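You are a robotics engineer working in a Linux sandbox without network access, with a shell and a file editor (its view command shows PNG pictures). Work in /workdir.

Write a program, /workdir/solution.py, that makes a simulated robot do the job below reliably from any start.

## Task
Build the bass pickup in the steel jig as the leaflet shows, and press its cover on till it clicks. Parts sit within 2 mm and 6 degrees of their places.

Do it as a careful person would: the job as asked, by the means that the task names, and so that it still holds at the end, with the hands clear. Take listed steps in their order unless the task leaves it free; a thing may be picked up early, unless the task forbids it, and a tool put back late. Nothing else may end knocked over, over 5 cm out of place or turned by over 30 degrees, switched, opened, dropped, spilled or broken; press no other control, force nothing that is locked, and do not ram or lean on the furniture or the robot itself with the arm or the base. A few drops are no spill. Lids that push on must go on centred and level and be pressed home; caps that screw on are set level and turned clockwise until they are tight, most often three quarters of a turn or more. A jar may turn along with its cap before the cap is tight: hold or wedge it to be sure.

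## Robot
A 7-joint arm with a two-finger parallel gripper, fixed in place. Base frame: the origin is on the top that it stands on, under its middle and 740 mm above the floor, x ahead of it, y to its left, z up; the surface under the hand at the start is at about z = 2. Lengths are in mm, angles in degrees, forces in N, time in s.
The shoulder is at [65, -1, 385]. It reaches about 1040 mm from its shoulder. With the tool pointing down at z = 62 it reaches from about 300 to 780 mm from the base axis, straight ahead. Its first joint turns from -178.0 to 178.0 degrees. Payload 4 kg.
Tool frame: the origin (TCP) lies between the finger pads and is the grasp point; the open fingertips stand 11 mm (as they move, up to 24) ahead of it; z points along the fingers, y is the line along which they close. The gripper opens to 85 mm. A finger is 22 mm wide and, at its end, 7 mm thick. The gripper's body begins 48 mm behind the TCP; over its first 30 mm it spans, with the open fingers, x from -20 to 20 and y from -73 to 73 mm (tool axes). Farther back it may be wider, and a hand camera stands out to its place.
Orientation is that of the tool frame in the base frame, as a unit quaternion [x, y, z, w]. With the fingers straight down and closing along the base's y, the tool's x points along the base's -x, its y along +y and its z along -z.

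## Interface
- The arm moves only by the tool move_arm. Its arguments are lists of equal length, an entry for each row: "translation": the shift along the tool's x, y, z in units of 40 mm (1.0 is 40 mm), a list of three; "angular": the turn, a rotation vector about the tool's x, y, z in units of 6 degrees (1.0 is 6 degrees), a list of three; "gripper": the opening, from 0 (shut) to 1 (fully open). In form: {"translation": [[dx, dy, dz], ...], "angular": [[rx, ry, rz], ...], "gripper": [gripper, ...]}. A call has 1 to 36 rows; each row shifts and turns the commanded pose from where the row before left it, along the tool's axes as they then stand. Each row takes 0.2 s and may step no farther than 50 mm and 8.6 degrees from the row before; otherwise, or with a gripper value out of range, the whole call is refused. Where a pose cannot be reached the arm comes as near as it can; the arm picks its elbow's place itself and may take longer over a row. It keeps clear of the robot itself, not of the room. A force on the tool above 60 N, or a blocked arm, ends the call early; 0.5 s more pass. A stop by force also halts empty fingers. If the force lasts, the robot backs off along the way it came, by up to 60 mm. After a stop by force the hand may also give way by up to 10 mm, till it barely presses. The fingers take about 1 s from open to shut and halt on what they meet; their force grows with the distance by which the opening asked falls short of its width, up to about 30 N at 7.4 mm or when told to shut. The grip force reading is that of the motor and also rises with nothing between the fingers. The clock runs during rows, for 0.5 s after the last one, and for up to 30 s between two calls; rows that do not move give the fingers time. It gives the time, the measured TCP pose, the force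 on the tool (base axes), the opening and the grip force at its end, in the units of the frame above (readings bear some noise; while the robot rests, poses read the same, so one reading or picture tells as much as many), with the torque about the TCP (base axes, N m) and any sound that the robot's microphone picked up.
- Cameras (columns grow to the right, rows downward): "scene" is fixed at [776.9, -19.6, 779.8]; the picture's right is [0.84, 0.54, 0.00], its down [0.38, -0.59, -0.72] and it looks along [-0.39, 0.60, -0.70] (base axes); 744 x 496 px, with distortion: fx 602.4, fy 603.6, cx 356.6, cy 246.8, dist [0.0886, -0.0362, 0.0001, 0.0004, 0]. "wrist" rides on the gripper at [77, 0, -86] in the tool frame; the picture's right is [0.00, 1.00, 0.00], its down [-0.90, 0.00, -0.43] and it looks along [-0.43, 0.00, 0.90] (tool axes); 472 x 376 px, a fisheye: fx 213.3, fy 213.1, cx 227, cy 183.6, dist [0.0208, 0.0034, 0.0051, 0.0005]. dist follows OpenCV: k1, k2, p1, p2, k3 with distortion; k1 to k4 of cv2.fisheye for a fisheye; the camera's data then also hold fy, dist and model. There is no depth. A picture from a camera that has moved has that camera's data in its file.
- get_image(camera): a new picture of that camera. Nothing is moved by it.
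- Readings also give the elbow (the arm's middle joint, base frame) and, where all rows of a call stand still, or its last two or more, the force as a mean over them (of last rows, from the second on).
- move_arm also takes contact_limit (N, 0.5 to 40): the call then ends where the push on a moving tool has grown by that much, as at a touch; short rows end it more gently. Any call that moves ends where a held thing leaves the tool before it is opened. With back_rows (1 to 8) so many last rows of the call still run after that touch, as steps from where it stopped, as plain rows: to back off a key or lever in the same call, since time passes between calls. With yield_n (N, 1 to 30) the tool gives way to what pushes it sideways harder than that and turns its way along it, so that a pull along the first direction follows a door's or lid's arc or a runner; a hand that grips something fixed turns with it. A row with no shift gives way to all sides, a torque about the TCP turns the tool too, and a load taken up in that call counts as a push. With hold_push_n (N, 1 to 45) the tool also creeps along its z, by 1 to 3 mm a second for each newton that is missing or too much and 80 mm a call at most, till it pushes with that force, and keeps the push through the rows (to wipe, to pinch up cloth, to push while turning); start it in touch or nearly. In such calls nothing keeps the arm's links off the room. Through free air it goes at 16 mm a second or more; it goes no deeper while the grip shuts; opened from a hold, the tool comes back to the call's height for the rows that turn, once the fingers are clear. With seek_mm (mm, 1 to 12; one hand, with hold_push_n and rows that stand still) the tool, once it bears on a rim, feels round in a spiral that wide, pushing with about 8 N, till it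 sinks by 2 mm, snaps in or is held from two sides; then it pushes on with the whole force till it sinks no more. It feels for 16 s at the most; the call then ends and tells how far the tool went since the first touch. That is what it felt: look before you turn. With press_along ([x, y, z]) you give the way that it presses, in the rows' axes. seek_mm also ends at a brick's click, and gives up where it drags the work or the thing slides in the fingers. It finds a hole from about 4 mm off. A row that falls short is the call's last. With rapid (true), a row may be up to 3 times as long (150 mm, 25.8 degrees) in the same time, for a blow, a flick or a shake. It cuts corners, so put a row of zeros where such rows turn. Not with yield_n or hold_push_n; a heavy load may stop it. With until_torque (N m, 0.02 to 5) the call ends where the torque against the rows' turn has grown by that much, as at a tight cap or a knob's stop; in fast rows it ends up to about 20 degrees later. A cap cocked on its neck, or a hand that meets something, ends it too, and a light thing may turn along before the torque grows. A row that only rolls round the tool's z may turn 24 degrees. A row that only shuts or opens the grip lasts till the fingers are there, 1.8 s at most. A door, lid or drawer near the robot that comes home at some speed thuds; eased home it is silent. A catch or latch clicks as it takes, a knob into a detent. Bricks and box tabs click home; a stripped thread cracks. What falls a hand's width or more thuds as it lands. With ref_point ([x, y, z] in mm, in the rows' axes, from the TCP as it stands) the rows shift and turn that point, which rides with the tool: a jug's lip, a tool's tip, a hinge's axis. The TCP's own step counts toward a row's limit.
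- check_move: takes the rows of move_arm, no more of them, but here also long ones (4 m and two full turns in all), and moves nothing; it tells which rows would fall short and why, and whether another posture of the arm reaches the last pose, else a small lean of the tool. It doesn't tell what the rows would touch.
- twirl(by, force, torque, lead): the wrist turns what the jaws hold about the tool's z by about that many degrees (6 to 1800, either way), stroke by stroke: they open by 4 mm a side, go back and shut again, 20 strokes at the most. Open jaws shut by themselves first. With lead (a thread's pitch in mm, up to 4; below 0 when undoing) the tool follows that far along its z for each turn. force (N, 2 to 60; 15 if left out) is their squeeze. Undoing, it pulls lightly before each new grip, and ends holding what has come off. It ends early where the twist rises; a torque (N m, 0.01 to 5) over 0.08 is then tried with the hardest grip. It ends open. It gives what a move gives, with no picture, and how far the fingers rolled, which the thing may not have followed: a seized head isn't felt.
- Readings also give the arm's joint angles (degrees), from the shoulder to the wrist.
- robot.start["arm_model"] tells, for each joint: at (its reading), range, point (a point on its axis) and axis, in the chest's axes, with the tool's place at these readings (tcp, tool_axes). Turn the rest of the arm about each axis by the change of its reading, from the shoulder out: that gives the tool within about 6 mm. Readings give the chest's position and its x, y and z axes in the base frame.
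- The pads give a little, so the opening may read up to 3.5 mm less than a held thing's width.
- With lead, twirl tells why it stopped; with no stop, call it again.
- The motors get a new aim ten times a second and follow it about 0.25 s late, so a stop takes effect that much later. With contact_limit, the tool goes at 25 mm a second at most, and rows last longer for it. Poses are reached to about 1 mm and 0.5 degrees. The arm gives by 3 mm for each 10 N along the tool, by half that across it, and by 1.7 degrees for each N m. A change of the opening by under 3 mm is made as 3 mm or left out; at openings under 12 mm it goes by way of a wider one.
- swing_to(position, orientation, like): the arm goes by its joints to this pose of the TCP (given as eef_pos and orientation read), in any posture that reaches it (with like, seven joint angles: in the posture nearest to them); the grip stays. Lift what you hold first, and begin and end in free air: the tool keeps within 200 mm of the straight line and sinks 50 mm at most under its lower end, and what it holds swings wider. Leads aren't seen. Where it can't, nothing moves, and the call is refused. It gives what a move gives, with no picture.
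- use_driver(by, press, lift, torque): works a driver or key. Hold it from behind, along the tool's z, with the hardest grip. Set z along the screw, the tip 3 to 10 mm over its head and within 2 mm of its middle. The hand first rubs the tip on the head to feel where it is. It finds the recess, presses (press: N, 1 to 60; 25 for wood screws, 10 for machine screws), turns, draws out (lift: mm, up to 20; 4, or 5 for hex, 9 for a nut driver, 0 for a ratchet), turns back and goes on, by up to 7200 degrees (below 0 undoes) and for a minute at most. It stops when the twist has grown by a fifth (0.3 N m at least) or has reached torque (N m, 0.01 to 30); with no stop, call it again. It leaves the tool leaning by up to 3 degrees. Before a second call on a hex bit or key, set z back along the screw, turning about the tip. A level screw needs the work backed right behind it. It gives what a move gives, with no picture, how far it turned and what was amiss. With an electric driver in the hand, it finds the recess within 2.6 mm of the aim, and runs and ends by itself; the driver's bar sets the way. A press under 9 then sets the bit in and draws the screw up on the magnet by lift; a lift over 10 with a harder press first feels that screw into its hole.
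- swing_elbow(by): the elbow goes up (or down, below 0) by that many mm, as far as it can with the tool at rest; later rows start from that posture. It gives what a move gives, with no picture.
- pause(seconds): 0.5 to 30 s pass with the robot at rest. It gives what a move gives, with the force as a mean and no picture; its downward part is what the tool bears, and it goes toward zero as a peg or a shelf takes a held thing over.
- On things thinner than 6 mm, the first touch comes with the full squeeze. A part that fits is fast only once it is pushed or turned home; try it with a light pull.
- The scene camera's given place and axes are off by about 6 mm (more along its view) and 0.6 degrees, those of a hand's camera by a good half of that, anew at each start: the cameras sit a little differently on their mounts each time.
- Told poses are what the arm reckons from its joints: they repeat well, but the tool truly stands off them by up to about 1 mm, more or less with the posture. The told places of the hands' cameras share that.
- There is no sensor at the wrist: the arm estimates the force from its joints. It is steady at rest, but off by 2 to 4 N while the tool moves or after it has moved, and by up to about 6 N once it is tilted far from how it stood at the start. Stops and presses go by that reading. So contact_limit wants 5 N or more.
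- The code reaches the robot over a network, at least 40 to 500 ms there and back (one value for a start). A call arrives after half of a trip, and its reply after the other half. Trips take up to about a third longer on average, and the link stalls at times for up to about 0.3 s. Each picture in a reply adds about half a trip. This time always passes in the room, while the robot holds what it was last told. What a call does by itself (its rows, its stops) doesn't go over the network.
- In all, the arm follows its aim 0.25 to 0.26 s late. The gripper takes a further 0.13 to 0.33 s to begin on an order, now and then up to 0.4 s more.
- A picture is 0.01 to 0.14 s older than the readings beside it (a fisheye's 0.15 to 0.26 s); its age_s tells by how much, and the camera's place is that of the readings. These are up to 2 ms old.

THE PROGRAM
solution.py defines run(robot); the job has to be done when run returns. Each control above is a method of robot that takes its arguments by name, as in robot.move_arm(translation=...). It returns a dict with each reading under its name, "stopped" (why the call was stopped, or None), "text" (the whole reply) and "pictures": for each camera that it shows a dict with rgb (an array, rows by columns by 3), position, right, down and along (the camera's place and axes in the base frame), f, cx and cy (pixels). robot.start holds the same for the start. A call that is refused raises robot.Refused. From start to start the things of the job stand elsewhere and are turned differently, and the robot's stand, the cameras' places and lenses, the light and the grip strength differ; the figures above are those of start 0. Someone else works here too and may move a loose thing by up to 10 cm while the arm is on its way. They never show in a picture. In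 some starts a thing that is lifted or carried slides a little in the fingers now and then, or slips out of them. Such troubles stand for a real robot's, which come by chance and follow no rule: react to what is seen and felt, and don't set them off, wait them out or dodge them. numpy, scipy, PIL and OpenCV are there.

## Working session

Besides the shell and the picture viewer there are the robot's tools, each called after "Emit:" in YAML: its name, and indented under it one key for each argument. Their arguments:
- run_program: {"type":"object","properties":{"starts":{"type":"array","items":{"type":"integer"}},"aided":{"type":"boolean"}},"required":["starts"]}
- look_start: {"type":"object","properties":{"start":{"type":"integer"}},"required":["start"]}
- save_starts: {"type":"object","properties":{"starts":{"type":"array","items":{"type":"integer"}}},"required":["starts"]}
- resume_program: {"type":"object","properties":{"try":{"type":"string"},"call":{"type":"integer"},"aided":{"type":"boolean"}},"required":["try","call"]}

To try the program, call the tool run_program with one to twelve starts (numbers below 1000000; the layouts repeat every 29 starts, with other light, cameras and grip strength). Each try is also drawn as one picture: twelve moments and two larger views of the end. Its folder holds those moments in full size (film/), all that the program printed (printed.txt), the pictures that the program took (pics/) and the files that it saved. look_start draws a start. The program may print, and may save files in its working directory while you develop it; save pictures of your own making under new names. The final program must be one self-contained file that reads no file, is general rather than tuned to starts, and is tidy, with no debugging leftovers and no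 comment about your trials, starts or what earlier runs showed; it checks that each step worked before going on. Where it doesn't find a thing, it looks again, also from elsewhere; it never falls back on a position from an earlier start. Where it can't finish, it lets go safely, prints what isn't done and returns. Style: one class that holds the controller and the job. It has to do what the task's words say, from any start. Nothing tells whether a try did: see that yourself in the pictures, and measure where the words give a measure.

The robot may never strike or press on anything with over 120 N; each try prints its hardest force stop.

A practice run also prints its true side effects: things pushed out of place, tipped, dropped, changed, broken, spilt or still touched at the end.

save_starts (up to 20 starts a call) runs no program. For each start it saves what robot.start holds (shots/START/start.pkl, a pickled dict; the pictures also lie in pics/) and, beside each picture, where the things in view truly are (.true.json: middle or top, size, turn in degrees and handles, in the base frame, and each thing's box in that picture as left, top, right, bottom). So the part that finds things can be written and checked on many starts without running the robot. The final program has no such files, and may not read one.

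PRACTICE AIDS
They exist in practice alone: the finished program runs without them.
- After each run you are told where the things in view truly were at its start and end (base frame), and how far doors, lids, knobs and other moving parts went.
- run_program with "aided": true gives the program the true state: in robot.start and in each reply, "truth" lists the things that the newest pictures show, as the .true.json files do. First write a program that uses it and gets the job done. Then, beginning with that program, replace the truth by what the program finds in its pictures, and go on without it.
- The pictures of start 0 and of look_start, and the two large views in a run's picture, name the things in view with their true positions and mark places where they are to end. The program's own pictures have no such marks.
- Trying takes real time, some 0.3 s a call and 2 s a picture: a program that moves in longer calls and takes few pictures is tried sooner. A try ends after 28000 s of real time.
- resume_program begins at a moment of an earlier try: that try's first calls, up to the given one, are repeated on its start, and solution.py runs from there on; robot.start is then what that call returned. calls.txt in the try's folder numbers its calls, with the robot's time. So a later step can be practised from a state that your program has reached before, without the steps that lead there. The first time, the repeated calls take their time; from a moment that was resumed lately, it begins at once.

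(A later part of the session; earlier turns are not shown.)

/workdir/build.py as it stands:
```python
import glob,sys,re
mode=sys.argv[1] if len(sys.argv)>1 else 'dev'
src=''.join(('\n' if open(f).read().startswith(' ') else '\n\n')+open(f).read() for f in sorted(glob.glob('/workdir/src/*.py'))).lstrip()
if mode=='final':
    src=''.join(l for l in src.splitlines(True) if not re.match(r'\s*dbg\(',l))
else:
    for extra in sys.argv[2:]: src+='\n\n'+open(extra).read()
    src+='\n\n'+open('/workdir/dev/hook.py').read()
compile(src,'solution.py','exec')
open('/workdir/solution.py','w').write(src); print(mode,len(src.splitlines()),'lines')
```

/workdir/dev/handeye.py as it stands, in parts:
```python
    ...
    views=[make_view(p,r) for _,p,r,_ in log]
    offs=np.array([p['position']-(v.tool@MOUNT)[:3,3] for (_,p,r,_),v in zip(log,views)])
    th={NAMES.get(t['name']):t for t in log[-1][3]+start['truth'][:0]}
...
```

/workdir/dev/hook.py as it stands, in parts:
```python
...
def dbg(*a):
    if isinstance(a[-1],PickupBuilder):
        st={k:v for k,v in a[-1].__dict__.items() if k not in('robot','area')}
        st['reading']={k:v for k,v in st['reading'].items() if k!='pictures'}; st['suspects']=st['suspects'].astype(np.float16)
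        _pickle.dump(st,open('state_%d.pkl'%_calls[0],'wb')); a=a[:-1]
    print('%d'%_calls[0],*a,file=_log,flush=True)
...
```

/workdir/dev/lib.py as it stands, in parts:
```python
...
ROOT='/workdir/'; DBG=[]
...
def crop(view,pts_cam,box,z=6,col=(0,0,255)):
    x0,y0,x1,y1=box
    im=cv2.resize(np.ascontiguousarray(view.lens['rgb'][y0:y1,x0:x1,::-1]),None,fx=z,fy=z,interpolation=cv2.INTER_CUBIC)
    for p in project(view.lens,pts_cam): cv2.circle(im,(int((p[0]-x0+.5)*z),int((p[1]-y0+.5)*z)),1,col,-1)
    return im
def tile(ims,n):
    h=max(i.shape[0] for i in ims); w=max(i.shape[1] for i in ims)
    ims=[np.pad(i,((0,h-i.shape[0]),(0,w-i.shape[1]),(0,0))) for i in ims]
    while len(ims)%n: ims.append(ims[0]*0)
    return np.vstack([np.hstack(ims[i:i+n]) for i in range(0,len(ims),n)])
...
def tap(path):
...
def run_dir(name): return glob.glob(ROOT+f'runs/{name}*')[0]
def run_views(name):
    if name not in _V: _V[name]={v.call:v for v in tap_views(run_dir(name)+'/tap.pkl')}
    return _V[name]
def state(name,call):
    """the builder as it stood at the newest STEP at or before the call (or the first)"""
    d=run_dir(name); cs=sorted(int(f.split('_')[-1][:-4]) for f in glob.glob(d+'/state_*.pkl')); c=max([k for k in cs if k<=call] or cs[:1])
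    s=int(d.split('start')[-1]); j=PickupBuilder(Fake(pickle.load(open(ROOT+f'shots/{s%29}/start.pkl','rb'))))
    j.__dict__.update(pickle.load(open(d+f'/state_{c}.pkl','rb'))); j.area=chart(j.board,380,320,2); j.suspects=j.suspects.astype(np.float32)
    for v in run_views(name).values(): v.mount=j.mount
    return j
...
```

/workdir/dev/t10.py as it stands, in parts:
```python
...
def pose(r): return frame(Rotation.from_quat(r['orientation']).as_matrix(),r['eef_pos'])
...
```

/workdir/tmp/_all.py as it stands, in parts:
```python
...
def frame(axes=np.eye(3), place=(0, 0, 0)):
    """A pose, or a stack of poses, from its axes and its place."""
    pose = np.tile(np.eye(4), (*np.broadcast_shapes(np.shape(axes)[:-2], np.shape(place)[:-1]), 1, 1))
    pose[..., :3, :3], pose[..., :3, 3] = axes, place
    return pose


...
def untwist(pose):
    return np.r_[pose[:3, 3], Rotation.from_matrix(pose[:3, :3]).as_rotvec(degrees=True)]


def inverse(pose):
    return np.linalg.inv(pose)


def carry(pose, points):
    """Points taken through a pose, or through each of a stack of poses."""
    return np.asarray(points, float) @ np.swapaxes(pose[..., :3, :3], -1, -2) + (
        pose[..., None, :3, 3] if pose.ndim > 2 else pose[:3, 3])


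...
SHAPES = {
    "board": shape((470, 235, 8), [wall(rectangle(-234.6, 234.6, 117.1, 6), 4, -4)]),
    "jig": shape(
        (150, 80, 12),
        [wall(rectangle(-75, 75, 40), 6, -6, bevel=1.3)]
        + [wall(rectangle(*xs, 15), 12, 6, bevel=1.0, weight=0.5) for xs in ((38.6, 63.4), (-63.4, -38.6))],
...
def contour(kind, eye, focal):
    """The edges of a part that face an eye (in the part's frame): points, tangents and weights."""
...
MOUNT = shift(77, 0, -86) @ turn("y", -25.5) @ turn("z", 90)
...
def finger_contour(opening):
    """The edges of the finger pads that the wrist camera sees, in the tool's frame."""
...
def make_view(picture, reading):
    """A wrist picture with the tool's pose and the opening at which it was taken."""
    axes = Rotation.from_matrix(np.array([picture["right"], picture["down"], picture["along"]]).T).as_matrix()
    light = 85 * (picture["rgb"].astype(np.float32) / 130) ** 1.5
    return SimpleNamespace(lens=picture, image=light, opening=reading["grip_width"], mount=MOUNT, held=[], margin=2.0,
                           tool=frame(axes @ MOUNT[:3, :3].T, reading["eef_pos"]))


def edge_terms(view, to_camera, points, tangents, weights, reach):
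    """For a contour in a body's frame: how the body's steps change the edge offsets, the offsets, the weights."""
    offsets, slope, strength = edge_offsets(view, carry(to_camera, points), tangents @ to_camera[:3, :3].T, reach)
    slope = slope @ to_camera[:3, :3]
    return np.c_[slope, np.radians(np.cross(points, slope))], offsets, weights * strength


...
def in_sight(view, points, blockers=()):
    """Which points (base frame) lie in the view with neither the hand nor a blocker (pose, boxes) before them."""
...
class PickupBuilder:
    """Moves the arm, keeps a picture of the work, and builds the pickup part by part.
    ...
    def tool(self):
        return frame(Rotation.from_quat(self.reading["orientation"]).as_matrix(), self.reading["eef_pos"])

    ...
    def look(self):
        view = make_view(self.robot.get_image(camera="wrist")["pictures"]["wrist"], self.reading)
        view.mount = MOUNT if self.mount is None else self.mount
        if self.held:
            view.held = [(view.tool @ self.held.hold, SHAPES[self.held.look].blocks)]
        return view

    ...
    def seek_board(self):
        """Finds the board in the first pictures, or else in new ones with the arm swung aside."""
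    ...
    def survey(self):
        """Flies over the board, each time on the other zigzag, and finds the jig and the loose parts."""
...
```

```bash
cd /workdir; for s in 71 74 76 79; do echo == $s; grep -v "  move" runs/017_start$s/dbg.txt | grep -vE " jig " | cut -c1-200 | sed -n '/STEP plate/,/STEP pole 8/p' | head -50; done
```

```text
== 71
50 STEP plate 1 109.4
52  sighted plate 0.88 [ 0.53  0.5   0.32  0.06 -0.4   0.18]
52  grasp [   0.      0.    -25.31   -0.      0.   -119.61] 59.70995309995196 22
58  hold 0.83 [-0.02  0.06  0.25  0.64 -0.14  0.39]
60  hold 0.84 [ 0.1  -0.08 -0.01  0.02 -0.3  -0.08]
60  seat plate drop 0.0 gap 0.1 [ 0.5  -0.84  0.07  0.11  0.07  0.12]
63  seated 0.82 [ 0.16 -0.98  0.25  0.14 -0.1   0.1 ]
64  felt -0.6 0.0
64 STEP coil 2 136.6
66  sighted coil 0.82 [ 0.06  0.2   0.11  0.34  0.97 -0.27]
66  grasp [   2.13   -0.    -21.93   23.49    0.   -178.46] 33.8 8
72  hold 0.61 [-1.05 -0.09  0.88  0.42 -1.64  0.13]
74  hold 0.57 [-0.13 -0.1   0.05  0.33 -0.43  0.09]
74  seat coil drop 0.0 gap 0.1 [-0.52  0.08 -0.19  0.34  0.44  0.13]
77  seated 0.66 [-0.16  0.04 -0.02  0.    0.01  0.49]
78  felt -0.8 -0.1
78 STEP coil 1 166.0
80  sighted coil 0.92 [ 0.44  0.07  0.4   0.54  0.57 -0.2 ]
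80  grasp [  -0.01    0.    -25.61   -0.      0.   -180.  ] 33.8 12
86  hold 0.75 [-0.32 -0.07  0.01  0.64 -0.35 -0.  ]
88  hold 0.72 [ 0.91  0.1  -1.13 -0.57  0.88  0.21]
88  seat coil drop 5.6 gap 6.0 [ 1.17  0.01  5.39 -0.56 -0.86 -0.04]
91  seated 0.58 [-0.36  0.49  0.01 -0.   -0.    0.67]
92  felt -1.1 -0.4
92 STEP pole 8 192.8
== 74
30 STEP plate 1 56.4
32  sighted plate 0.85 [-0.6  -0.21  0.24  1.41 -0.04  0.18]
32  grasp [ -0.     0.   -25.31  -0.    -0.    60.39] 59.70995309995196 22
38  hold 0.79 [ 0.2  -0.01 -0.01  0.44 -0.34 -0.11]
40  hold 0.83 [-0.04 -0.07  0.15  0.07 -0.7   0.17]
40  seat plate drop 0.0 gap -0.1 [-0.12 -0.51 -0.27  0.41  0.16  0.  ]
43  seated 0.8 [ 0.09 -0.82 -0.08  0.02 -0.   -0.13]
44  felt -0.7 0.2
44 STEP coil 2 80.8
46  sighted coil 0.79 [-0.42  1.07 -0.05  0.94 -0.29 -0.38]
46  grasp [   2.13    0.    -21.93   23.49    0.   -178.46] 33.8 13
52  hold 0.66 [ 0.34  0.23 -0.66  0.83  0.36 -0.32]
54  hold 0.67 [-0.22 -0.27  0.29  0.08 -0.44  0.28]
54  seat coil drop 2.6 gap 0.7 [-0.17  0.26  0.51  0.37  0.24  0.01]
57  seated 0.76 [ 0.17  0.02 -0.01  0.    0.01  0.21]
58  felt -0.6 0.2
58 STEP coil 1 106.8
60  sighted coil 0.81 [-0.07  0.91  0.65  0.14 -1.21  0.89]
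60  grasp [   0.      0.    -24.89   -0.      0.   -180.  ] 33.8 13
66  hold 0.68 [ 0.67 -0.03 -1.44 -0.29  0.66  0.37]
68  hold 0.7 [ 0.6   0.05 -0.81 -0.67  0.54 -0.05]
68  seat coil drop 7.8 gap 13.7 [ 0.81 -0.65 13.61 -0.97 -0.12 -0.04]
70  hold 0.64 [-0.15  0.03  0.2  -0.32  0.01 -0.04]
72  hold 0.61 [-0.03  0.06  0.07 -0.83 -0.18 -0.11]
72  seat coil drop 8.8 gap 8.0 [ 0.42 -0.09  7.95 -0.92  0.05  0.15]
75  seated 0.74 [ 0.29  0.33 -0.06 -0.    0.01 -0.  ]
76  felt -0.2 0.5
76 STEP pole 8 136.6
== 76
45 STEP plate 1 77.2
47  sighted plate 0.88 [-0.67 -1.09  1.59 -1.31  0.16 -0.02]
47  grasp [  0.     0.   -25.31   0.     0.   -60.39] 59.70995309995196 24
53  hold 0.84 [-0.01 -0.02  0.39  0.34  1.    0.11]
55  hold 0.84 [-0.17 -0.07 -0.01 -0.48 -2.59 -0.18]
55  seat plate drop 0.0 gap 0.4 [-0.19 -0.49 -0.27  2.37 -0.64  0.02]
58  seated 0.74 [-0.23 -0.91 -0.13  0.1  -0.01  0.4 ]
59  felt -0.5 0.5
59 STEP coil 2 103.8
61  sighted coil 0.88 [-1.98 -0.46  0.98  0.56  1.26  0.05]
61  grasp [ -2.13   0.   -21.93   0.    15.    -0.  ] 33.8 9
67  hold 0.68 [ 1.39  0.4  -1.22  0.84  0.13 -0.06]
69  hold 0.67 [ 1.1  -0.04 -1.58  0.7   1.5  -0.53]
69  seat coil drop 0.0 gap 2.1 [ 0.51 -0.22  1.09  0.66 -1.4   0.59]
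72  seated 0.7 [ 0.26  0.05 -0.08  0.01  0.01  0.16]
73  felt -1.0 -0.2
73 STEP coil 1 127.8
75  sighted coil 0.79 [ 3.43  0.03  1.86  0.46 -1.46 -1.9 ]
75  grasp [   7.97    0.    -21.88   54.13    0.   -171.67] 33.8 60
79  park [514.66 431.57  28.04] (array([35.  ,  0.02, -0.  ]), np.float64(90.02937204956913)) 0.0
81   elbow [ 27  62  -2  89 -72  29 127] 145.8 None
84 STEP coil 1 152.1
86   elbow [ 51  64  17  62 -20  55  57] 155.7 None
87  sighted coil 0.92 [ 0.86  0.14  0.97 -0.38 -0.56  0.62]
87  grasp [   0.      0.    -24.89    0.      0.   -180.  ] 33.8 12
93  hold 0.78 [ 0.95  0.07 -1.5   0.21  0.98  0.05]
95  hold 0.79 [ 0.36  0.07 -0.45 -0.5   0.15 -0.04]
95  seat coil drop 7.4 gap 6.1 [-0.05  0.3   6.07 -0.67 -0.1   0.11]
98  seated 0.68 [-0.27 -0.71  0.04  0.   -0.01 -0.61]
99  felt -1.1 -0.1
99 STEP pole 8 173.7
== 79
30 STEP plate 1 61.1
32  sighted plate 0.87 [-0.12  0.71 -0.88 -0.87 -0.69 -0.48]
32  grasp [  0.     0.   -15.14   0.    -0.    -0.  ] 65.0 2
38  hold 0.8 [-0.28 -0.04  0.38  0.32  0.15 -0.12]
40  hold 0.78 [ 0.01  0.01  0.04 -0.06 -0.34  0.02]
40  seat plate drop 0.0 gap 0.3 [ 0.65 -0.44 -0.25 -0.05  0.57  0.19]
43  seated 0.75 [ 1.1  -0.05 -0.02 -0.    0.03  0.  ]
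44  felt -0.4 0.1
44 STEP coil 2 85.7
46  sighted coil 0.66 [-3.49 -0.93 -2.14 -0.29  2.12 -0.52]
46  grasp [  0.    -1.03 -11.97 -27.41  27.41  86.94] 85.0 97
52   elbow [  86   65   15   74   33   39 -106] 105.6 None
53  hold 0.73 [-1.75  0.05  3.06  0.    1.01  0.39]
55  hold 0.74 [ 0.07 -0.02 -0.07 -0.18 -0.15 -0.23]
57  hold 0.74 [-0.3  -0.11  0.33 -0.22  0.49 -0.13]
57  seat coil drop 0.0 gap 1.2 [ 0.35  0.09  0.79 -0.47  0.53 -0.01]
60  seated 0.68 [ 0.19 -0.68  0.03  0.03  0.03 -0.19]
61  felt -0.4 -0.1
61 STEP coil 1 120.0
63  sighted coil 0.84 [-0.67  0.43  0.09  0.32  0.2  -0.39]
63  grasp [  10.     -0.    -21.37   61.56    0.   -169.14] 33.8 69
67  park [464.8  540.72  29.79] (array([40.  ,  0.05, -0.  ]), np.float64(90.07087350926619)) 0.0
69   elbow [ 25  68 -26  86 -61  10 118] 140.8 None
70 SETBACK stopped in row 1: the held thing left the tool; the commanded pose is now the measured one
83 survey cover 253,785,17 t0 0.74; coil 466,550,7 t0 0.64; pole 179,556,10 t4 0.64; pole 420,606,18 t1 0.62; pole 443,366,11 t0 0.59; pole 268,674,17 t1 0.58; pole 247,349,18 t3 0.56; pole 294,427,18
83 STEP coil 1 159.7
85  sighted coil 0.93 [ 0.06  0.55  0.64  0.28 -0.36 -0.04]
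85  grasp [  0.     0.   -24.89   0.    -0.    -0.  ] 33.8 11
91  hold 0.73 [ 0.23  0.01 -0.46  0.13 -0.07  0.  ]
93  hold 0.69 [ 0.16  0.01 -0.23 -0.07  0.24 -0.02]
93  seat coil drop 6.8 gap 6.8 [ 0.52 -0.35  6.82  0.01  0.04  0.04]
96  seated 0.69 [-0.33 -0.12  0.02  0.    0.01  0.11]
97  felt 0.2 0.6
97 STEP pole 8 192.5
```

```bash
cd /workdir && sed -n '/^61 STEP/,/^72 /p' runs/017_start79/dbg.txt | cut -c1-250; echo; sed -n '1,/^45 STEP/p' runs/017_start76/dbg.txt | cut -c1-230 | tail -42; echo;  sed -n '/^16 STEP/,/^50 STEP/p' runs/017_start71/dbg.txt | cut -c1-230 | head -20
```

```text
61 STEP coil 1 120.0
62   move 9 [436.51 666.35  83.07] [-0.05 -0.55  0.19  0.09 -0.03 -0.04] [ 70  80   2  27  24  66 -84] 122.8 33.9 [-0.8, -1.7, 0.7]   
63  sighted coil 0.84 [-0.67  0.43  0.09  0.32  0.2  -0.39]
63  grasp [  10.     -0.    -21.37   61.56    0.   -169.14] 33.8 69
64   move 4 [435.1  667.21  51.36] [-0.2   1.11  0.74 -0.15  0.01  0.01] [ 73  83   6  27  26  63 -90] 125.1 33.9 [0.2, -2.9, -1.3]   
65   move 6 [435.12 667.49  37.87] [ 0.22 -0.22 -0.25 -0.15  0.01  0.01] [ 73  85   6  26  26  63 -90] 127.1 33.9 [0.1, -1.4, 1.0]   
66   move 1 [435.15 667.56  37.97] [ 0.25 -0.26 -0.35 -0.1   0.    0.01] [ 73  85   6  26  26  63 -90] 128.7 20.9 [0.4, -1.0, 1.1]   
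67   move 5 [435.16 667.63  63.1 ] [ 0.11 -0.3   0.42 -0.07  0.    0.01] [ 73  82   6  27  26  64 -89] 130.5 20.9 [0.6, -0.6, -0.2]   
67  park [464.8  540.72  29.79] (array([40.  ,  0.05, -0.  ]), np.float64(90.07087350926619)) 0.0
68   move 19 [464.8  540.72  49.79] [ 1.16  0.4  -0.48 -0.02  0.02 -0.02] [ 15  76 -46  85  57   9  12] 135.3 20.9 [0.7, 0.9, 0.7]   
69   elbow [ 25  68 -26  86 -61  10 118] 140.8 None
70   move 15 [464.8  540.72  28.79] [ 13.44   0.4  -15.11  -0.05   0.05   0.05] [ 25  69 -26  86 -61  10 118] 141.5 0.0 [1.9, 0.0, -2.0]  stopped in row 1: the held thing left the tool; the commande 
70 SETBACK stopped in row 1: the held thing left the tool; the commanded pose is now the measured one
71   move 5 [465.2 541.3  79. ] [-0.73  0.   -0.22  0.   -0.   -0.  ] [ 26  64 -23  87 -60  13 114] 143.3 0.0 [0.3, -2.5, -1.1]   
72   move 11 [250.08 313.48 173.38] [-0.08 -0.18 -1.52 -0.16 -0.    0.07] [ 80  31  30 120 -26  34  58] 146.4 85.3 [0.1, 1.0, 2.2]   

7   move 5 [319. 493. 174.] [-0.3  -0.1  -0.1  -0.08 -0.08  0.08] [58 47 -6 80  5 53 23] 8.6 55.4 [1.3, 0.5, -0.4]   
9   move 5 [449. 573. 174.] [-0.4   0.2   0.6   0.08 -0.24 -0.  ] [54 67 -6 35  5 78 32] 10.3 30.4 [-0.5, 0.2, 0.2]   
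11   move 5 [319. 653. 174.] [-0.5   0.5   0.4  -0.08 -0.24 -0.  ] [67 69 -5 30  5 81 20] 11.9 60.5 [0.8, 2.5, 0.8]   
12 survey jig 395,530,16 t0 0.64; plate 262,486,17 t24 0.43; cover 316,695,18 t0 0.66; magnet 295,365,21 t0 0.82; coil 396,694,16 t1 0.64; coil 504,728,15 t8 0.63; pole 328,346,19 t2 0.67; pole 371,403,19 t4 0.63; pole 504,525,11 
13   move 12 [363.58 528.48  80.27] [0.3  0.4  0.17 0.34 0.01 0.19] [ 65  60  11  69 -13  50 -48] 28.3 60.5 [1.1, 2.1, 1.6]   
15   move 14 [402.88 499.17  80.27] [ 0.53 -0.36 -0.23 -0.14 -0.18 -0.2 ] [ 49  61 -12  69  14  50  38] 31.7 60.5 [0.6, 1.9, 0.0]   
16  inspected 0.59 [394.2  530.66  14.88] 1.9080402862055368
16 STEP magnet 1 31.7
17   move 6 [294.53 366.37  88.05] [-0.29  0.57 -0.23 -0.2   0.08 -0.03] [ 55  46  -5 105  13  32  18] 33.8 45.2 [1.8, 0.2, 2.4]   
18  sighted magnet 0.89 [-0.44  1.71  1.37  1.44 -0.23  0.33]
18  grasp [  0.62   0.   -22.02  -0.    -5.    -0.  ] 45.0 7
19   move 4 [294.03 365.84  57.4 ] [-0.52 -0.03  0.34  0.26  0.09  0.27] [ 53  51  -6 104  13  29  19] 35.3 45.2 [-0.6, 1.4, 0.3]   
20   move 6 [293.85 365.84  44.4 ] [ 0.27 -0.54  0.19  0.25  0.09  0.19] [ 54  52  -6 104  13  28  19] 37.1 45.2 [-0.2, 1.3, 1.4]   
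21   move 1 [293.68 365.92  44.34] [ 0.28 -0.28 -0.08  0.08 -0.02 -0.19] [ 54  52  -6 104  14  28  19] 38.9 32.0 [-0.1, 1.6, 3.1]   
22   move 5 [293.6  366.    69.36] [-0.11  0.3  -0.14  0.06 -0.01 -0.13] [ 53  49  -7 104  13  31  19] 40.5 32.0 [-0.2, 1.8, 1.0]   
23   move 11 [393.11 532.72  60.84] [-0.45 -0.3  -0.32 -0.1   0.18  0.04] [57 68 -6 55 11 61 24] 43.3 32.0 [1.8, 0.5, 0.0]   
24  hold 0.74 [-0.75  0.18  2.14 -0.92 -1.15  0.58]
24  jig 0.39 [-1.8  -1.5   0.42  0.   -0.03  1.31]
24 SETBACK the jig is not where it was
25   move 5 [393.02 532.59  90.95] [ 0.46 -0.28 -1.42 -0.15  0.21  0.03] [57 65 -6 55 11 64 24] 44.9 32.0 [0.4, 2.1, -0.6]   
26   move 10 [299.97 263.42 172.71] [-0.13 -0.77 -1.29  0.08 -0.24  0.14] [ 38  29 -11 121  11  30  30] 47.5 32.0 [1.6, 0.6, 0.2]   
28   move 5 [430.22 343.02 172.7 ] [ 0.28  0.38  0.1   0.08 -0.24  0.14] [ 35  42 -11  91  10  47  38] 49.1 32.0 [-0.5, -0.2, -2.3]   
30   move 5 [300.47 423.42 172.7 ] [-0.52 -0.47  0.2  -0.24 -0.24  0.14] [ 53  40 -10  96  10  44  20] 50.8 32.0 [1.4, 1.0, -0.4]   
32   move 5 [430.72 503.02 172.7 ] [ 0.28 -0.62 -0.4  -0.   -0.16  0.14] [ 48  55 -10  61  10  63  30] 52.5 32.0 [0.3, -0.8, -1.2]   
34   move 5 [300.97 583.42 172.69] [-0.43 -1.17  0.49  0.16 -0.   -0.26] [ 62  56 -10  59   9  64  17] 54.3 32.0 [0.9, 0.9, 0.5]   
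36   move 6 [431.33 697.07 151.54] [ 0.66 -0.83 -0.57  0.14  0.12 -0.15] [ 53  71 -16  35   5  57  31] 56.1 32.0 [-0.8, 2.5, -1.0]   
37  jig 0.56 [ 0.16 -0.56 -0.17  0.04 -0.13 -0.27]
37 survey plate 260,486,15 t24 0.41; cover 314,696,15 t2 0.57; coil 395,695,13 t4 0.63; coil 507,730,10 t1 0.56; lying pole 497,320,4 t0 0.71; pole 466,550,17 t3 0.58; pole 332,601,18 t2 0.58; pole 298,632,18 t3 0.53; pole 504,525
37 STEP magnet 1 56.1
38   move 10 [393.87 533.26  62.78] [ 0.01 -0.46 -0.43 -0.13  0.2  -0.25] [56 67 -8 56 12 60 24] 68.3 32.0 [0.3, 0.5, 1.1]   
39  hold 0.78 [-0.39 -0.01  0.64 -0.19 -0.39  0.17]
39  jig 0.47 [-1.43 -1.32  0.38 -0.   -0.02 -0.38]
40   move 11 [395.65 531.74  47.25] [-0.06  0.05 -1.55  0.08  0.35 -0.15] [55 69 -8 56 12 59 24] 71.1 32.0 [-1.4, -0.4, 5.0]   
41  hold 0.73 [-0.05 -0.02 -0.38  1.59 -2.73  0.03]
41  seat magnet drop 0.0 gap 1.9 [ 0.15 -0.03  0.33  1.64  2.4   0.08]
42   move 1 [395.67 531.76  47.71] [-0.04  0.03 -1.09  0.14  0.16 -0.11] [55 69 -8 56 12 59 25] 73.1 37.8 [-0.6, 1.7, 1.9]   
43   move 7 [394.82 530.51  68.97] [ 0.5  -0.34  0.55 -0.13 -0.11  0.09] [54 64 -8 62 12 53 23] 75.1 0.0 [0.9, 2.2, 0.5]   
44  jig 0.69 [ 0.15  1.14  0.72  0.   -0.04  0.36]
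44  seated 0.8 [ 1.24 -0.57 -0.01  0.    0.    0.28]
45   move 11 [395.38 530.01  44.98] [ 0.15 -0.42 -6.93 -0.13 -0.11  0.09] [54 66 -8 62 12 52 23] 77.2 0.0 [1.1, 1.7, 3.8]  stopped in row 7: the force on the tool changed by as much a 
45  felt 0.9 1.9
45 STEP plate 1 77.2

16 STEP magnet 1 37.5
17   move 7 [243.35 416.13  88.24] [-0.52 -0.52 -1.14  0.02  0.2  -0.07] [ 79  48  18 101 -18  35  38] 40.6 45.3 [2.3, -0.8, 1.8]   
18  sighted magnet 0.91 [-0.76 -0.09  0.31  1.82 -0.4   0.18]
18  grasp [  0.62   0.   -22.02   0.    -5.    -0.  ] 45.0 5
19   move 4 [245.28 415.21  56.56] [ 0.16 -0.49 -0.45  0.15 -0.2  -0.05] [ 76  52  14 100 -19  33  40] 43.0 45.3 [0.9, -2.0, 0.5]   
20   move 6 [245.17 415.21  43.56] [ 0.05 -0.18 -0.65  0.15 -0.2  -0.05] [ 75  54  14 100 -19  31  40] 45.1 45.3 [0.0, 0.9, -1.1]   
21   move 1 [245.12 415.24  43.75] [-0.06 -0.22 -0.35  0.11 -0.14 -0.04] [ 75  54  14 100 -19  31  40] 47.3 31.9 [-0.3, 0.7, -0.8]   
22   move 5 [245.05 415.23  68.85] [-0.73 -0.46  0.01  0.08 -0.1  -0.03] [ 76  50  14 101 -18  34  39] 49.2 31.9 [-1.0, 0.9, 0.3]   
23   move 11 [347.23 611.92  62.81] [-60.28 -31.53  -5.23   0.52   0.3    0.53] [ 73  64  17  63 -16  58  34] 51.6 0.0 [0.9, 1.4, 1.9]  stopped in row 7: the held thing left the tool; the commande 
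23 SETBACK stopped in row 7: the held thing left the tool; the commanded pose is now the measured one
24   move 5 [316.8 551.7 102.9] [ 0.07  0.2  -0.41  0.   -0.    0.  ] [ 73  62  17  62 -15  61  34] 53.5 0.0 [0.2, -1.7, 0.7]   
25   move 9 [249.97 313.58 173.41] [ 0.42 -0.37 -0.69  0.    0.16  0.11] [ 70  29  15 120 -14  32  45] 56.2 85.2 [2.6, 0.7, 1.1]   
27   move 5 [380.04 393.47 173.42] [ 0.03  0.46  0.12  0.16 -0.32  0.11] [ 61  42  16  92 -15  48  51] 58.7 60.5 [0.8, -0.3, 0.8]   
29   move 5 [250.1  473.58 173.41] [-0.28 -0.6   0.11 -0.   -0.16  0.11] [ 79  42  17  91 -15  48  34] 61.2 30.4 [0.7, -0.6, 0.6]   
31   move 5 [380.17 553.47 173.41] [ 0.53  0.33  0.41 -0.   -0.16 -0.21] [ 67  57  17  57 -16  66  39] 63.8 55.2 [0.9, -1.6, 1.3]   
33   move 5 [250.24 633.58 173.41] [-0.18 -0.24  0.31 -0.16  0.   -0.37] [ 79  60  16  50 -15  70  24] 67.0 30.4 [0.6, -1.9, -0.2]   
35   move 6 [380.34 757.03 148.93] [ 0.46 -1.34  0.13  0.02  0.16 -0.04] [ 65  71  10  34 -25  53  37] 70.4 60.5 [0.4, -0.3, 2.2]   
36  jig 0.79 [ 0.48 -0.46 -0.37  0.04 -0.06  0.08]
36 survey plate 256,589,17 t12 0.50; cover 323,781,18 t0 0.79; magnet 284,493,12 t1 0.67; coil 418,673,17 t0 0.70; coil 449,517,8 t0 0.64; pole 214,490,18 t2 0.62; pole 181,561,11 t2 0.61; pole 175,659,11 t3 0.57; pole 186,356,10 
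36 STEP magnet 1 70.4
```

```bash
cd /workdir && grep -E "inspected| jig [0-9]\.| seated" runs/016_start76/dbg.txt | head -8; grep inspected runs/01[5-7]*/dbg.txt | cut -c1-120; cd dev; cat > vfit.py <<'E'
from lib import *
def draw(j,v,members,pose,box=(60,20,412,330),z=2.2):
    pts=[]
    cam=inverse(v.tool@v.mount)
    for i,(k,seat) in enumerate(members):
        p,_,w=contour(k,inverse(cam@pose@seat)[:3,3],v.lens['f'])
        P=carry(pose@seat,p); ab=[(pose@s,SHAPES[o].blocks) for o,s in members[i+1:]]
        pts.append(P[in_sight(v,P,ab)])
    return crop(v,carry(cam,np.vstack(pts)),box,z)
if __name__=='__main__':
    name=sys.argv[1]; ims=[]
    for c in map(int,sys.argv[2:]):
        j=state(name,c); v=run_views(name)[c]
        ims.append(draw(j,v,j.built,j.jig))
    print(untwist(inverse(MOUNT)@j.mount).round(2))
    cv2.imwrite(ROOT+'tmp/a.png',tile(ims,2))
E
python vfit.py 017_start76 14 16 24 44
```

```text
16  inspected 0.8 [394.46 529.79  15.91] 0.7411836816845415
24  jig 0.7 [ 1.11 -1.71  0.6  -0.01 -0.05 -0.43]
29  jig 0.83 [-1.19  0.91 -0.02  0.   -0.01  0.21]
29  seated 0.78 [ 1.33 -0.58 -0.14  0.    0.02 -0.13]
38  jig 0.77 [-0.86  0.53  0.2  -0.   -0.02 -0.19]
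43  jig 0.65 [ 0.18 -0.36 -0.05 -0.01 -0.01  0.08]
43  seated 0.77 [ 0.62  0.15 -0.16  0.01  0.02 -0.1 ]
52  jig 0.87 [ 1.2  -0.78  0.22  0.04 -0.04 -0.07]
runs/015_start58/dbg.txt:16  inspected 0.67 [364.9  486.65  17.04] 0.44335688830486014
runs/015_start65/dbg.txt:16  inspected 0.75 [433.66 418.88  16.95] 8.746616473101433
runs/016_start60/dbg.txt:16  inspected 0.82 [547.13 131.76  15.33] 0.6900600839233286
runs/016_start69/dbg.txt:16  inspected 0.75 [465.38 461.99  15.86] 1.5793061155216095
runs/016_start71/dbg.txt:16  inspected 0.81 [347.96 611.15  16.07] 0.3942225216685006
runs/016_start74/dbg.txt:16  inspected 0.83 [412.59 559.37  16.83] 0.4363859297476869
runs/016_start75/dbg.txt:16  inspected 0.8 [689.74  59.46  16.49] 0.5680333562790599
runs/016_start76/dbg.txt:16  inspected 0.8 [394.46 529.79  15.91] 0.7411836816845415
runs/016_start79/dbg.txt:16  inspected 0.79 [344.64 580.09  16.48] 0.8009027345342388
runs/016_start84/dbg.txt:16  inspected 0.77 [430.2  501.91  16.36] 0.23598856378435104
runs/017_start71/dbg.txt:16  inspected 0.82 [347.68 611.37  16.25] 0.5379526098900406
runs/017_start74/dbg.txt:16  inspected 0.8 [412.36 559.21  16.95] 0.35712196178715816
runs/017_start76/dbg.txt:16  inspected 0.59 [394.2  530.66  14.88] 1.9080402862055368
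runs/017_start79/dbg.txt:16  inspected 0.81 [344.17 580.01  15.77] 0.3895194635170849
[-1.43 -2.45 -8.68  0.28  0.52  0.31]
```

View /workdir/tmp/a.png

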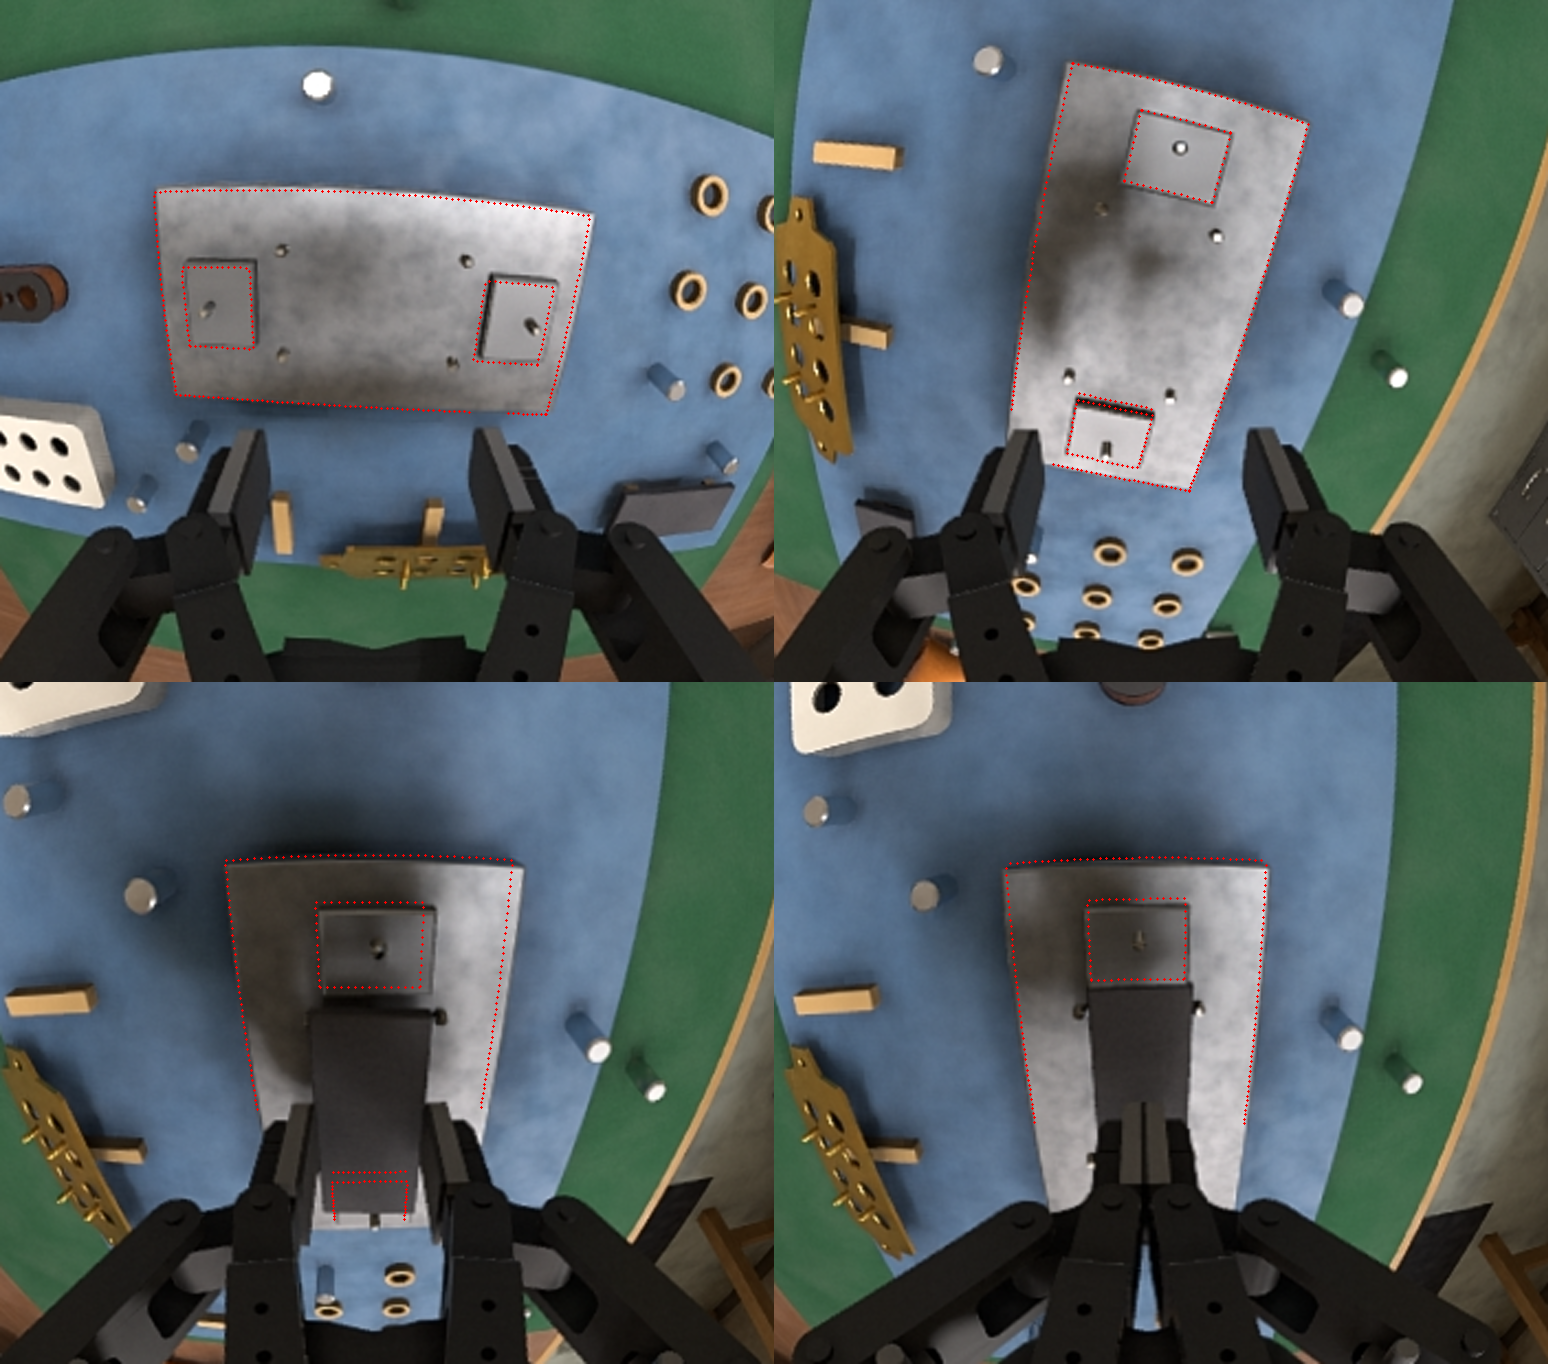

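```bash
cd /workdir/dev && cat > t1.py <<'E'
from lib import *
np.set_printoptions(precision=2,suppress=True,linewidth=200)
for d in sorted(glob.glob(ROOT+'runs/01[5-7]_start*'),key=lambda d:d[-2:]):
    name=d.split('/')[-1]; j=state(name,0); V=run_views(name); vs=[V[c] for c in sorted(V)][:6]
    sc=[]
    for v in vs:
        rows,off,w=edge_terms(v,inverse(j.mount),*finger_contour(v.opening),1.5); sc.append(np.mean(w*np.exp(-(off/.6)**2)))
    print(name,untwist(inverse(MOUNT)@j.mount),np.round(sc,2), np.array(vs[0].lens['position'])-(vs[0].tool@MOUNT)[:3,3])
E
python t1.py; cat handeye.py | head -50
```

```text
015_start58 [-0.02  1.74 -4.84 -0.12  0.08  0.27] [0.76 0.89 0.84 0.91 0.73 0.83] [ 0.42 -1.08 -0.81]
016_start60 [ 2.51  0.44 -6.03  0.11  0.23 -0.1 ] [0.81 0.87 0.82 0.92 0.82 0.85] [ 0.7   0.57 -1.13]
015_start65 [-1.5   2.1   2.48  0.28  0.3  -0.19] [0.8  0.88 0.89 0.88 0.86 0.88] [-0.21 -0.88 -1.03]
016_start69 [ 0.74  1.65 -3.27 -0.09 -0.17 -0.22] [0.89 0.92 0.92 0.94 0.88 0.9 ] [ 0.16  0.44 -0.95]
016_start71 [-5.4  -3.6   4.29 -0.1   0.18  0.26] [0.8  0.86 0.88 0.87 0.91 0.84] [ 0.56 -0.53 -2.  ]
017_start71 [-5.41 -3.59  4.24 -0.09  0.18  0.25] [0.78 0.85 0.89 0.88 0.9  0.89] [ 0.34 -0.42 -2.05]
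016_start74 [-0.64 -0.19  2.16 -0.07  0.24 -0.16] [0.89 0.87 0.88 0.87 0.88 0.83] [ 0.71 -0.04 -1.55]
017_start74 [-0.65 -0.25  2.13 -0.1   0.24 -0.17] [0.88 0.86 0.87 0.87 0.89 0.82] [ 0.4  -0.56 -1.24]
016_start75 [-1.96  0.76 -2.06 -0.04  0.35  0.24] [0.79 0.89 0.86 0.9  0.86 0.87] [ 0.76  0.47 -1.68]
017_start76 [-1.43 -2.45 -8.68  0.28  0.52  0.31] [0.75 0.89 0.73 0.87 0.81 0.87] [ 0.28 -0.81 -1.09]
016_start76 [-1.39 -2.47 -8.66  0.27  0.51  0.32] [0.75 0.9  0.71 0.86 0.77 0.84] [ 0.47 -1.06 -0.85]
016_start79 [-0.51 -0.22  1.67 -0.08  0.08 -0.09] [0.91 0.9  0.86 0.9  0.86 0.88] [-0.31 -0.79 -1.41]
017_start79 [-0.51 -0.21  1.69 -0.08  0.08 -0.08] [0.91 0.9  0.85 0.9  0.87 0.89] [-0.33 -0.98 -1.6 ]
016_start84 [ 2.43 -0.58  1.68 -0.17 -0.04 -0.19] [0.91 0.88 0.87 0.85 0.84 0.82] [-0.52  0.   -0.62]
from lib import *
np.set_printoptions(precision=2,suppress=True,linewidth=200)
def terms(kind,pose,view,reach):
    cam=view.tool@view.mount; tc=inverse(cam)@pose; eye=inverse(tc)[:3,3]
    p,t,w=contour(kind,eye,view.lens['f'])
    keep=in_picture(view.lens,project(view.lens,carry(tc,p)))&~hidden(carry(pose,p),cam[:3,3],view.tool,finger_blocks(view.opening),3)
    if keep.sum()<10: return None
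    r,o,w=edge_terms(view,tc,p[keep],t[keep],w[keep],reach)
    s=r[:,:3]@tc[:3,:3].T; pc=carry(tc,p[keep])
    return r,-np.c_[s,np.radians(np.cross(pc,s))],o,w
out={}
for f in sorted(glob.glob(ROOT+'runs/008*/shots.pkl')):
    log,start=pickle.load(open(f,'rb'))
    views=[make_view(p,r) for _,p,r,_ in log]
    offs=np.array([p['position']-(v.tool@MOUNT)[:3,3] for (_,p,r,_),v in zip(log,views)])
    th={NAMES.get(t['name']):t for t in log[-1][3]+start['truth'][:0]}
    for l in log:
        for t in l[3]: th.setdefault(NAMES.get(t['name']),t)
    kinds=[k for k in ('jig','plate','magnet','cover') if th[k]['tilt']<1]
    poses=[true_pose(th[k]) for k in kinds]; P0=[p.copy() for p in poses]; mount=MOUNT; n=len(kinds)
    for reach in (8,6,5,4,3,2,1.5,1.5,1.5):
        R=[];O=[];W=[]
        for v in views:
            v.mount=mount
            for i,k in enumerate(kinds):
                t=terms(k,poses[i],v,reach)
                if t is None: continue
                row=np.zeros((len(t[2]),6+6*n)); row[:,:6]=t[1]; row[:,6+6*i:12+6*i]=t[0]
                R.append(row);O.append(t[2]);W.append(t[3])
        R,O,W=map(np.concatenate,(R,O,W))
        st=np.r_[np.full(6,.1),np.tile([1,1,1,30,30,1],n)*(30 if reach>4 else 1)]
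        dr=np.r_[np.zeros(6),np.concatenate([untwist(inverse(a)@b) for a,b in zip(P0,poses)])]
        s=robust_step(R,O,W,reach/3,st,dr)
        mount=mount@twist(s[:6]); poses=[p@twist(s[6+6*i:12+6*i]) for i,p in enumerate(poses)]
    print(f[-17:-10],'camoff',offs.mean(0),offs.std(0),'mount',untwist(inverse(MOUNT)@mount),'res',np.median(abs(O[W>.3])).round(2))
    for k,a,b in zip(kinds,P0,poses): print('    ',k,b[:3,3]-a[:3,3],untwist(inverse(a)@b)[3:])
    out[f]=mount
pickle.dump(out,open(ROOT+'tmp/mounts.pkl','wb'))
```

```bash
cd /workdir/dev && cat > t1.py <<'E'
from lib import *
np.set_printoptions(precision=2,suppress=True,linewidth=200)
for name in ('017_start76','016_start76','017_start71'):
    T=tap(run_dir(name)+'/tap.pkl'); print(name)
    for i,(n,kw,r) in enumerate(T[:48]):
        if n=='get_image':
            p=r['pictures']['wrist']; last=T[i-1][2]; v=make_view(p,last)
            tool=frame(Rotation.from_quat(last['orientation']).as_matrix(),last['eef_pos'])
            if i==2: print([k for k in r],[k for k in p],r['text'])
            print(i,p.get('age_s'),last['clock'],r.get('clock'),untwist(inverse(tool)@v.tool)[3:],np.array(p['position'])-(v.tool@MOUNT)[:3,3])
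E
python t1.py
```

```text
017_start76
['stopped', 'text', 'taken', 'truth', 'pictures'] ['position', 'right', 'down', 'along', 'f', 'cx', 'cy', 'fy', 'dist', 'model', 'age_s', 'rgb'] taken
2 0.249 3.4 None [-0.02 -0.09 -0.01] [ 0.28 -0.81 -1.09]
4 0.242 5.1 None [ 0.1  -0.03  0.  ] [-0.04 -0.94 -0.86]
6 0.237 6.9 None [ 0.05 -0.04  0.  ] [ 0.27 -0.96 -0.74]
8 0.229 8.6 None [ 0.08 -0.09 -0.1 ] [-0.67 -0.46 -1.07]
10 0.241 10.3 None [ 0.04 -0.09  0.01] [-0.1  -0.79 -1.16]
12 0.22 11.9 None [ 0.03 -0.11  0.  ] [-0.33 -0.83 -0.82]
14 0.233 28.3 None [-0.1  -0.06 -0.02] [ 0.02 -0.51 -0.93]
16 0.24 31.7 None [ 0.11 -0.03  0.02] [ 0.15 -1.18 -0.81]
18 0.221 33.8 None [ 0.05 -0.04 -0.05] [ 0.52 -0.82 -0.88]
24 0.219 43.3 None [ 0.01 -0.07 -0.  ] [ 0.27 -1.17 -0.91]
27 0.242 47.5 None [ 0.04 -0.02 -0.01] [ 0.19 -1.   -1.14]
29 0.22 49.1 None [-0.02 -0.01 -0.07] [ 0.28 -1.18 -1.16]
31 0.233 50.8 None [ 0.18 -0.01 -0.07] [ 0.26 -1.28 -0.96]
33 0.228 52.5 None [-0.03 -0.08 -0.09] [ 0.14 -0.96 -0.97]
35 0.24 54.3 None [ 0.03 -0.01 -0.07] [ 0.32 -1.12 -1.08]
37 0.232 56.1 None [-0.04 -0.   -0.04] [-0.22 -1.01 -1.24]
39 0.249 68.3 None [-0.04 -0.12 -0.02] [ 0.28 -1.06 -0.89]
41 0.225 71.1 None [ 0.04 -0.08  0.08] [ 0.09 -1.04 -1.18]
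44 0.244 75.1 None [-0.04 -0.1   0.02] [ 0.01 -1.08 -1.28]
47 0.236 80.7 None [ 0.04 -0.05 -0.08] [ 0.82 -1.13 -1.09]
016_start76
['stopped', 'text', 'taken', 'truth', 'pictures'] ['position', 'right', 'down', 'along', 'f', 'cx', 'cy', 'fy', 'dist', 'model', 'age_s', 'rgb'] taken
2 0.239 3.4 None [-0.06  0.06 -0.08] [ 0.47 -1.06 -0.85]
4 0.218 5.1 None [ 0.06  0.03 -0.06] [-0.38 -0.7  -0.92]
6 0.247 6.9 None [ 0.   -0.03 -0.05] [ 0.11 -1.23 -1.16]
8 0.249 8.5 None [ 0.13 -0.05 -0.04] [-0.14 -0.67 -1.13]
10 0.218 10.2 None [ 0.02 -0.08 -0.07] [-0.21 -0.82 -1.29]
12 0.225 12.5 None [ 0.12 -0.06 -0.05] [ 0.01 -1.09 -0.82]
14 0.237 30.3 None [-0.08 -0.05  0.04] [-0.16 -0.49 -1.14]
16 0.245 33.8 None [ 0.09 -0.12  0.  ] [ 0.2  -1.21 -0.9 ]
18 0.226 35.8 None [ 0.17 -0.06 -0.03] [ 0.35 -0.78 -1.13]
24 0.245 45.1 None [-0.02 -0.06  0.  ] [ 0.04 -1.04 -0.98]
26 0.234 47.8 None [-0.01 -0.09 -0.  ] [ 0.13 -0.71 -0.97]
29 0.248 51.3 None [ 0.12 -0.08  0.02] [-0.02 -0.97 -1.06]
32 0.22 56.8 None [-0.03 -0.13 -0.07] [-0.02 -1.52 -1.29]
38 0.239 65.7 None [ 0.   -0.02  0.02] [ 0.35 -1.33 -1.21]
40 0.224 68.8 None [-0.03  0.06 -0.1 ] [ 0.1  -0.96 -0.96]
43 0.235 72.2 None [ 0.05 -0.07 -0.12] [ 0.36 -0.87 -1.07]
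46 0.233 78.0 None [-0.07 -0.1   0.05] [ 0.2  -1.13 -1.56]
017_start71
['stopped', 'text', 'taken', 'truth', 'pictures'] ['position', 'right', 'down', 'along', 'f', 'cx', 'cy', 'fy', 'dist', 'model', 'age_s', 'rgb'] taken
2 0.252 3.6 None [-0.14  0.19  0.05] [ 0.34 -0.42 -2.05]
4 0.238 6.0 None [ 0.17  0.16 -0.02] [ 1.06 -0.75 -1.72]
6 0.232 8.6 None [-0.02 -0.04  0.01] [ 0.59 -0.78 -1.84]
8 0.252 11.2 None [ 0.11  0.16 -0.09] [ 0.86 -0.92 -1.59]
10 0.233 13.6 None [-0.21  0.18  0.04] [ 0.95 -0.24 -1.13]
12 0.251 16.6 None [ 0.04  0.03 -0.03] [ 0.68 -0.54 -1.76]
14 0.242 33.2 None [-0.03  0.06 -0.03] [ 0.4  -0.65 -1.12]
16 0.241 37.5 None [-0.    0.09  0.18] [ 1.03 -0.87 -1.66]
18 0.239 40.6 None [ 0.06 -0.16 -0.1 ] [ 0.9  -0.04 -1.56]
26 0.232 56.2 None [ 0.08 -0.25  0.01] [ 0.84 -0.83 -2.58]
28 0.239 58.7 None [-0.05  0.18 -0.01] [ 0.43 -0.71 -2.01]
30 0.239 61.2 None [0.07 0.04 0.03] [ 0.94 -0.59 -1.63]
32 0.243 63.8 None [-0.08  0.17 -0.11] [ 0.58 -0.89 -1.51]
34 0.245 67.0 None [0.09 0.03 0.05] [ 0.79 -0.76 -1.14]
36 0.231 70.4 None [-0.02 -0.05 -0.01] [ 0.95 -0.63 -1.35]
38 0.226 85.8 None [ 0.06  0.   -0.06] [ 0.76 -0.57 -1.34]
44 0.227 97.0 None [-0.02 -0.01  0.04] [ 0.82 -0.71 -1.81]
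46 0.237 100.8 None [-0.1   0.03 -0.07] [ 0.91 -0.89 -1.79]
```

```bash
cd /workdir && cat > /tmp/x.py <<'E'
import time
def run(robot):
    j=PickupBuilder(robot); j.seek_board(); look=j.look
    def look2():
        a=look(); t0=time.time(); time.sleep(0.3); t1=time.time(); b=look(); r0=j.reading; j.reading=robot.pause(seconds=0.6); c=look()
        def flow(a,b):
            g=[cv2.cvtColor(v.lens['rgb'],cv2.COLOR_RGB2GRAY) for v in (a,b)]
            pts=cv2.goodFeaturesToTrack(g[0][:190],60,0.02,8); q,ok,_=cv2.calcOpticalFlowPyrLK(g[0],g[1],pts,None)
            return np.median((q-pts)[ok[:,0]>0,0],axis=0)
        dbg('flow',flow(a,c),flow(b,c),'pose',np.subtract(j.reading['eef_pos'],r0['eef_pos']),np.subtract(c.lens['position'],a.lens['position']),round(t1-t0,2),r0['clock'],j.reading['clock'])
        return c
    j.look=look2; j.survey()
E
python build.py dev /tmp/x.py
```

```text
dev 1351 lines
```

Emit:
run_program:
  starts: [76]
  aided: true

```text
start 76: the program ran to its end; ended at 45 s after 40 calls; force stops 0; side effects: none; picture: runs/018_start76/film.png
truly, at the start (base frame, mm): pickup jig middle [395.0, 530.0, 23.0], turned 90.0 degrees; bar magnet middle [295.0, 365.0, 21.0], turned 90.0 degrees; base plate middle [260.0, 486.0, 22.0], turned -88.0 degrees; wound coil middle [504.0, 728.0, 14.0], turned -151.0 degrees; wound coil middle [395.0, 695.0, 17.0], turned 90.0 degrees; pole piece middle [495.0, 321.0, 7.0], turned 90.0 degrees; pole piece middle [328.0, 272.0, 12.0], turned 10.0 degrees; pole piece middle [299.0, 631.0, 20.0], turned -147.0 degrees; pole piece middle [466.0, 550.0, 20.0], turned 55.0 degrees; pole piece middle [333.0, 600.0, 20.0], turned -16.0 degrees; pole piece middle [329.0, 346.0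, 20.0], turned -174.0 degrees; pole piece middle [371.0, 403.0, 20.0], turned 89.0 degrees; pole piece middle [504.0, 525.0, 12.0], turned 3.0 degrees; bass pickup cover middle [315.0, 695.0, 18.0], turned 90.0 degrees; fret oil bottle middle [499.0, 230.0, 43.0], turned 90.0 degrees; polish bottle middle [430.0, 230.0, 52.0], turned 90.0 degrees
truly, at the end (base frame, mm): pickup jig middle [395.0, 530.0, 23.0], turned 90.0 degrees; bar magnet middle [295.0, 365.0, 21.0], turned 90.0 degrees; base plate middle [260.0, 486.0, 22.0], turned -88.0 degrees; wound coil middle [504.0, 728.0, 14.0], turned -151.0 degrees; wound coil middle [395.0, 695.0, 17.0], turned 90.0 degrees; pole piece middle [495.0, 321.0, 7.0], turned 90.0 degrees; pole piece middle [328.0, 272.0, 12.0], turned 10.0 degrees; pole piece middle [299.0, 631.0, 20.0], turned -147.0 degrees; pole piece middle [466.0, 550.0, 20.0], turned 55.0 degrees; pole piece middle [333.0, 600.0, 20.0], turned -16.0 degrees; pole piece middle [329.0, 346.0, 20.0], turned -174.0 degrees; pole piece middle [371.0, 403.0, 20.0], turned 89.0 degrees; pole piece middle [504.0, 525.0, 12.0], turned 3.0 degrees; bass pickup cover middle [315.0, 695.0, 18.0], turned 90.0 degrees; blue job board middle [365.0, 530.0, 10.0], turned 90.0 degrees; polish bottle middle [430.0, 230.0, 52.0], turned 90.0 degrees
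```

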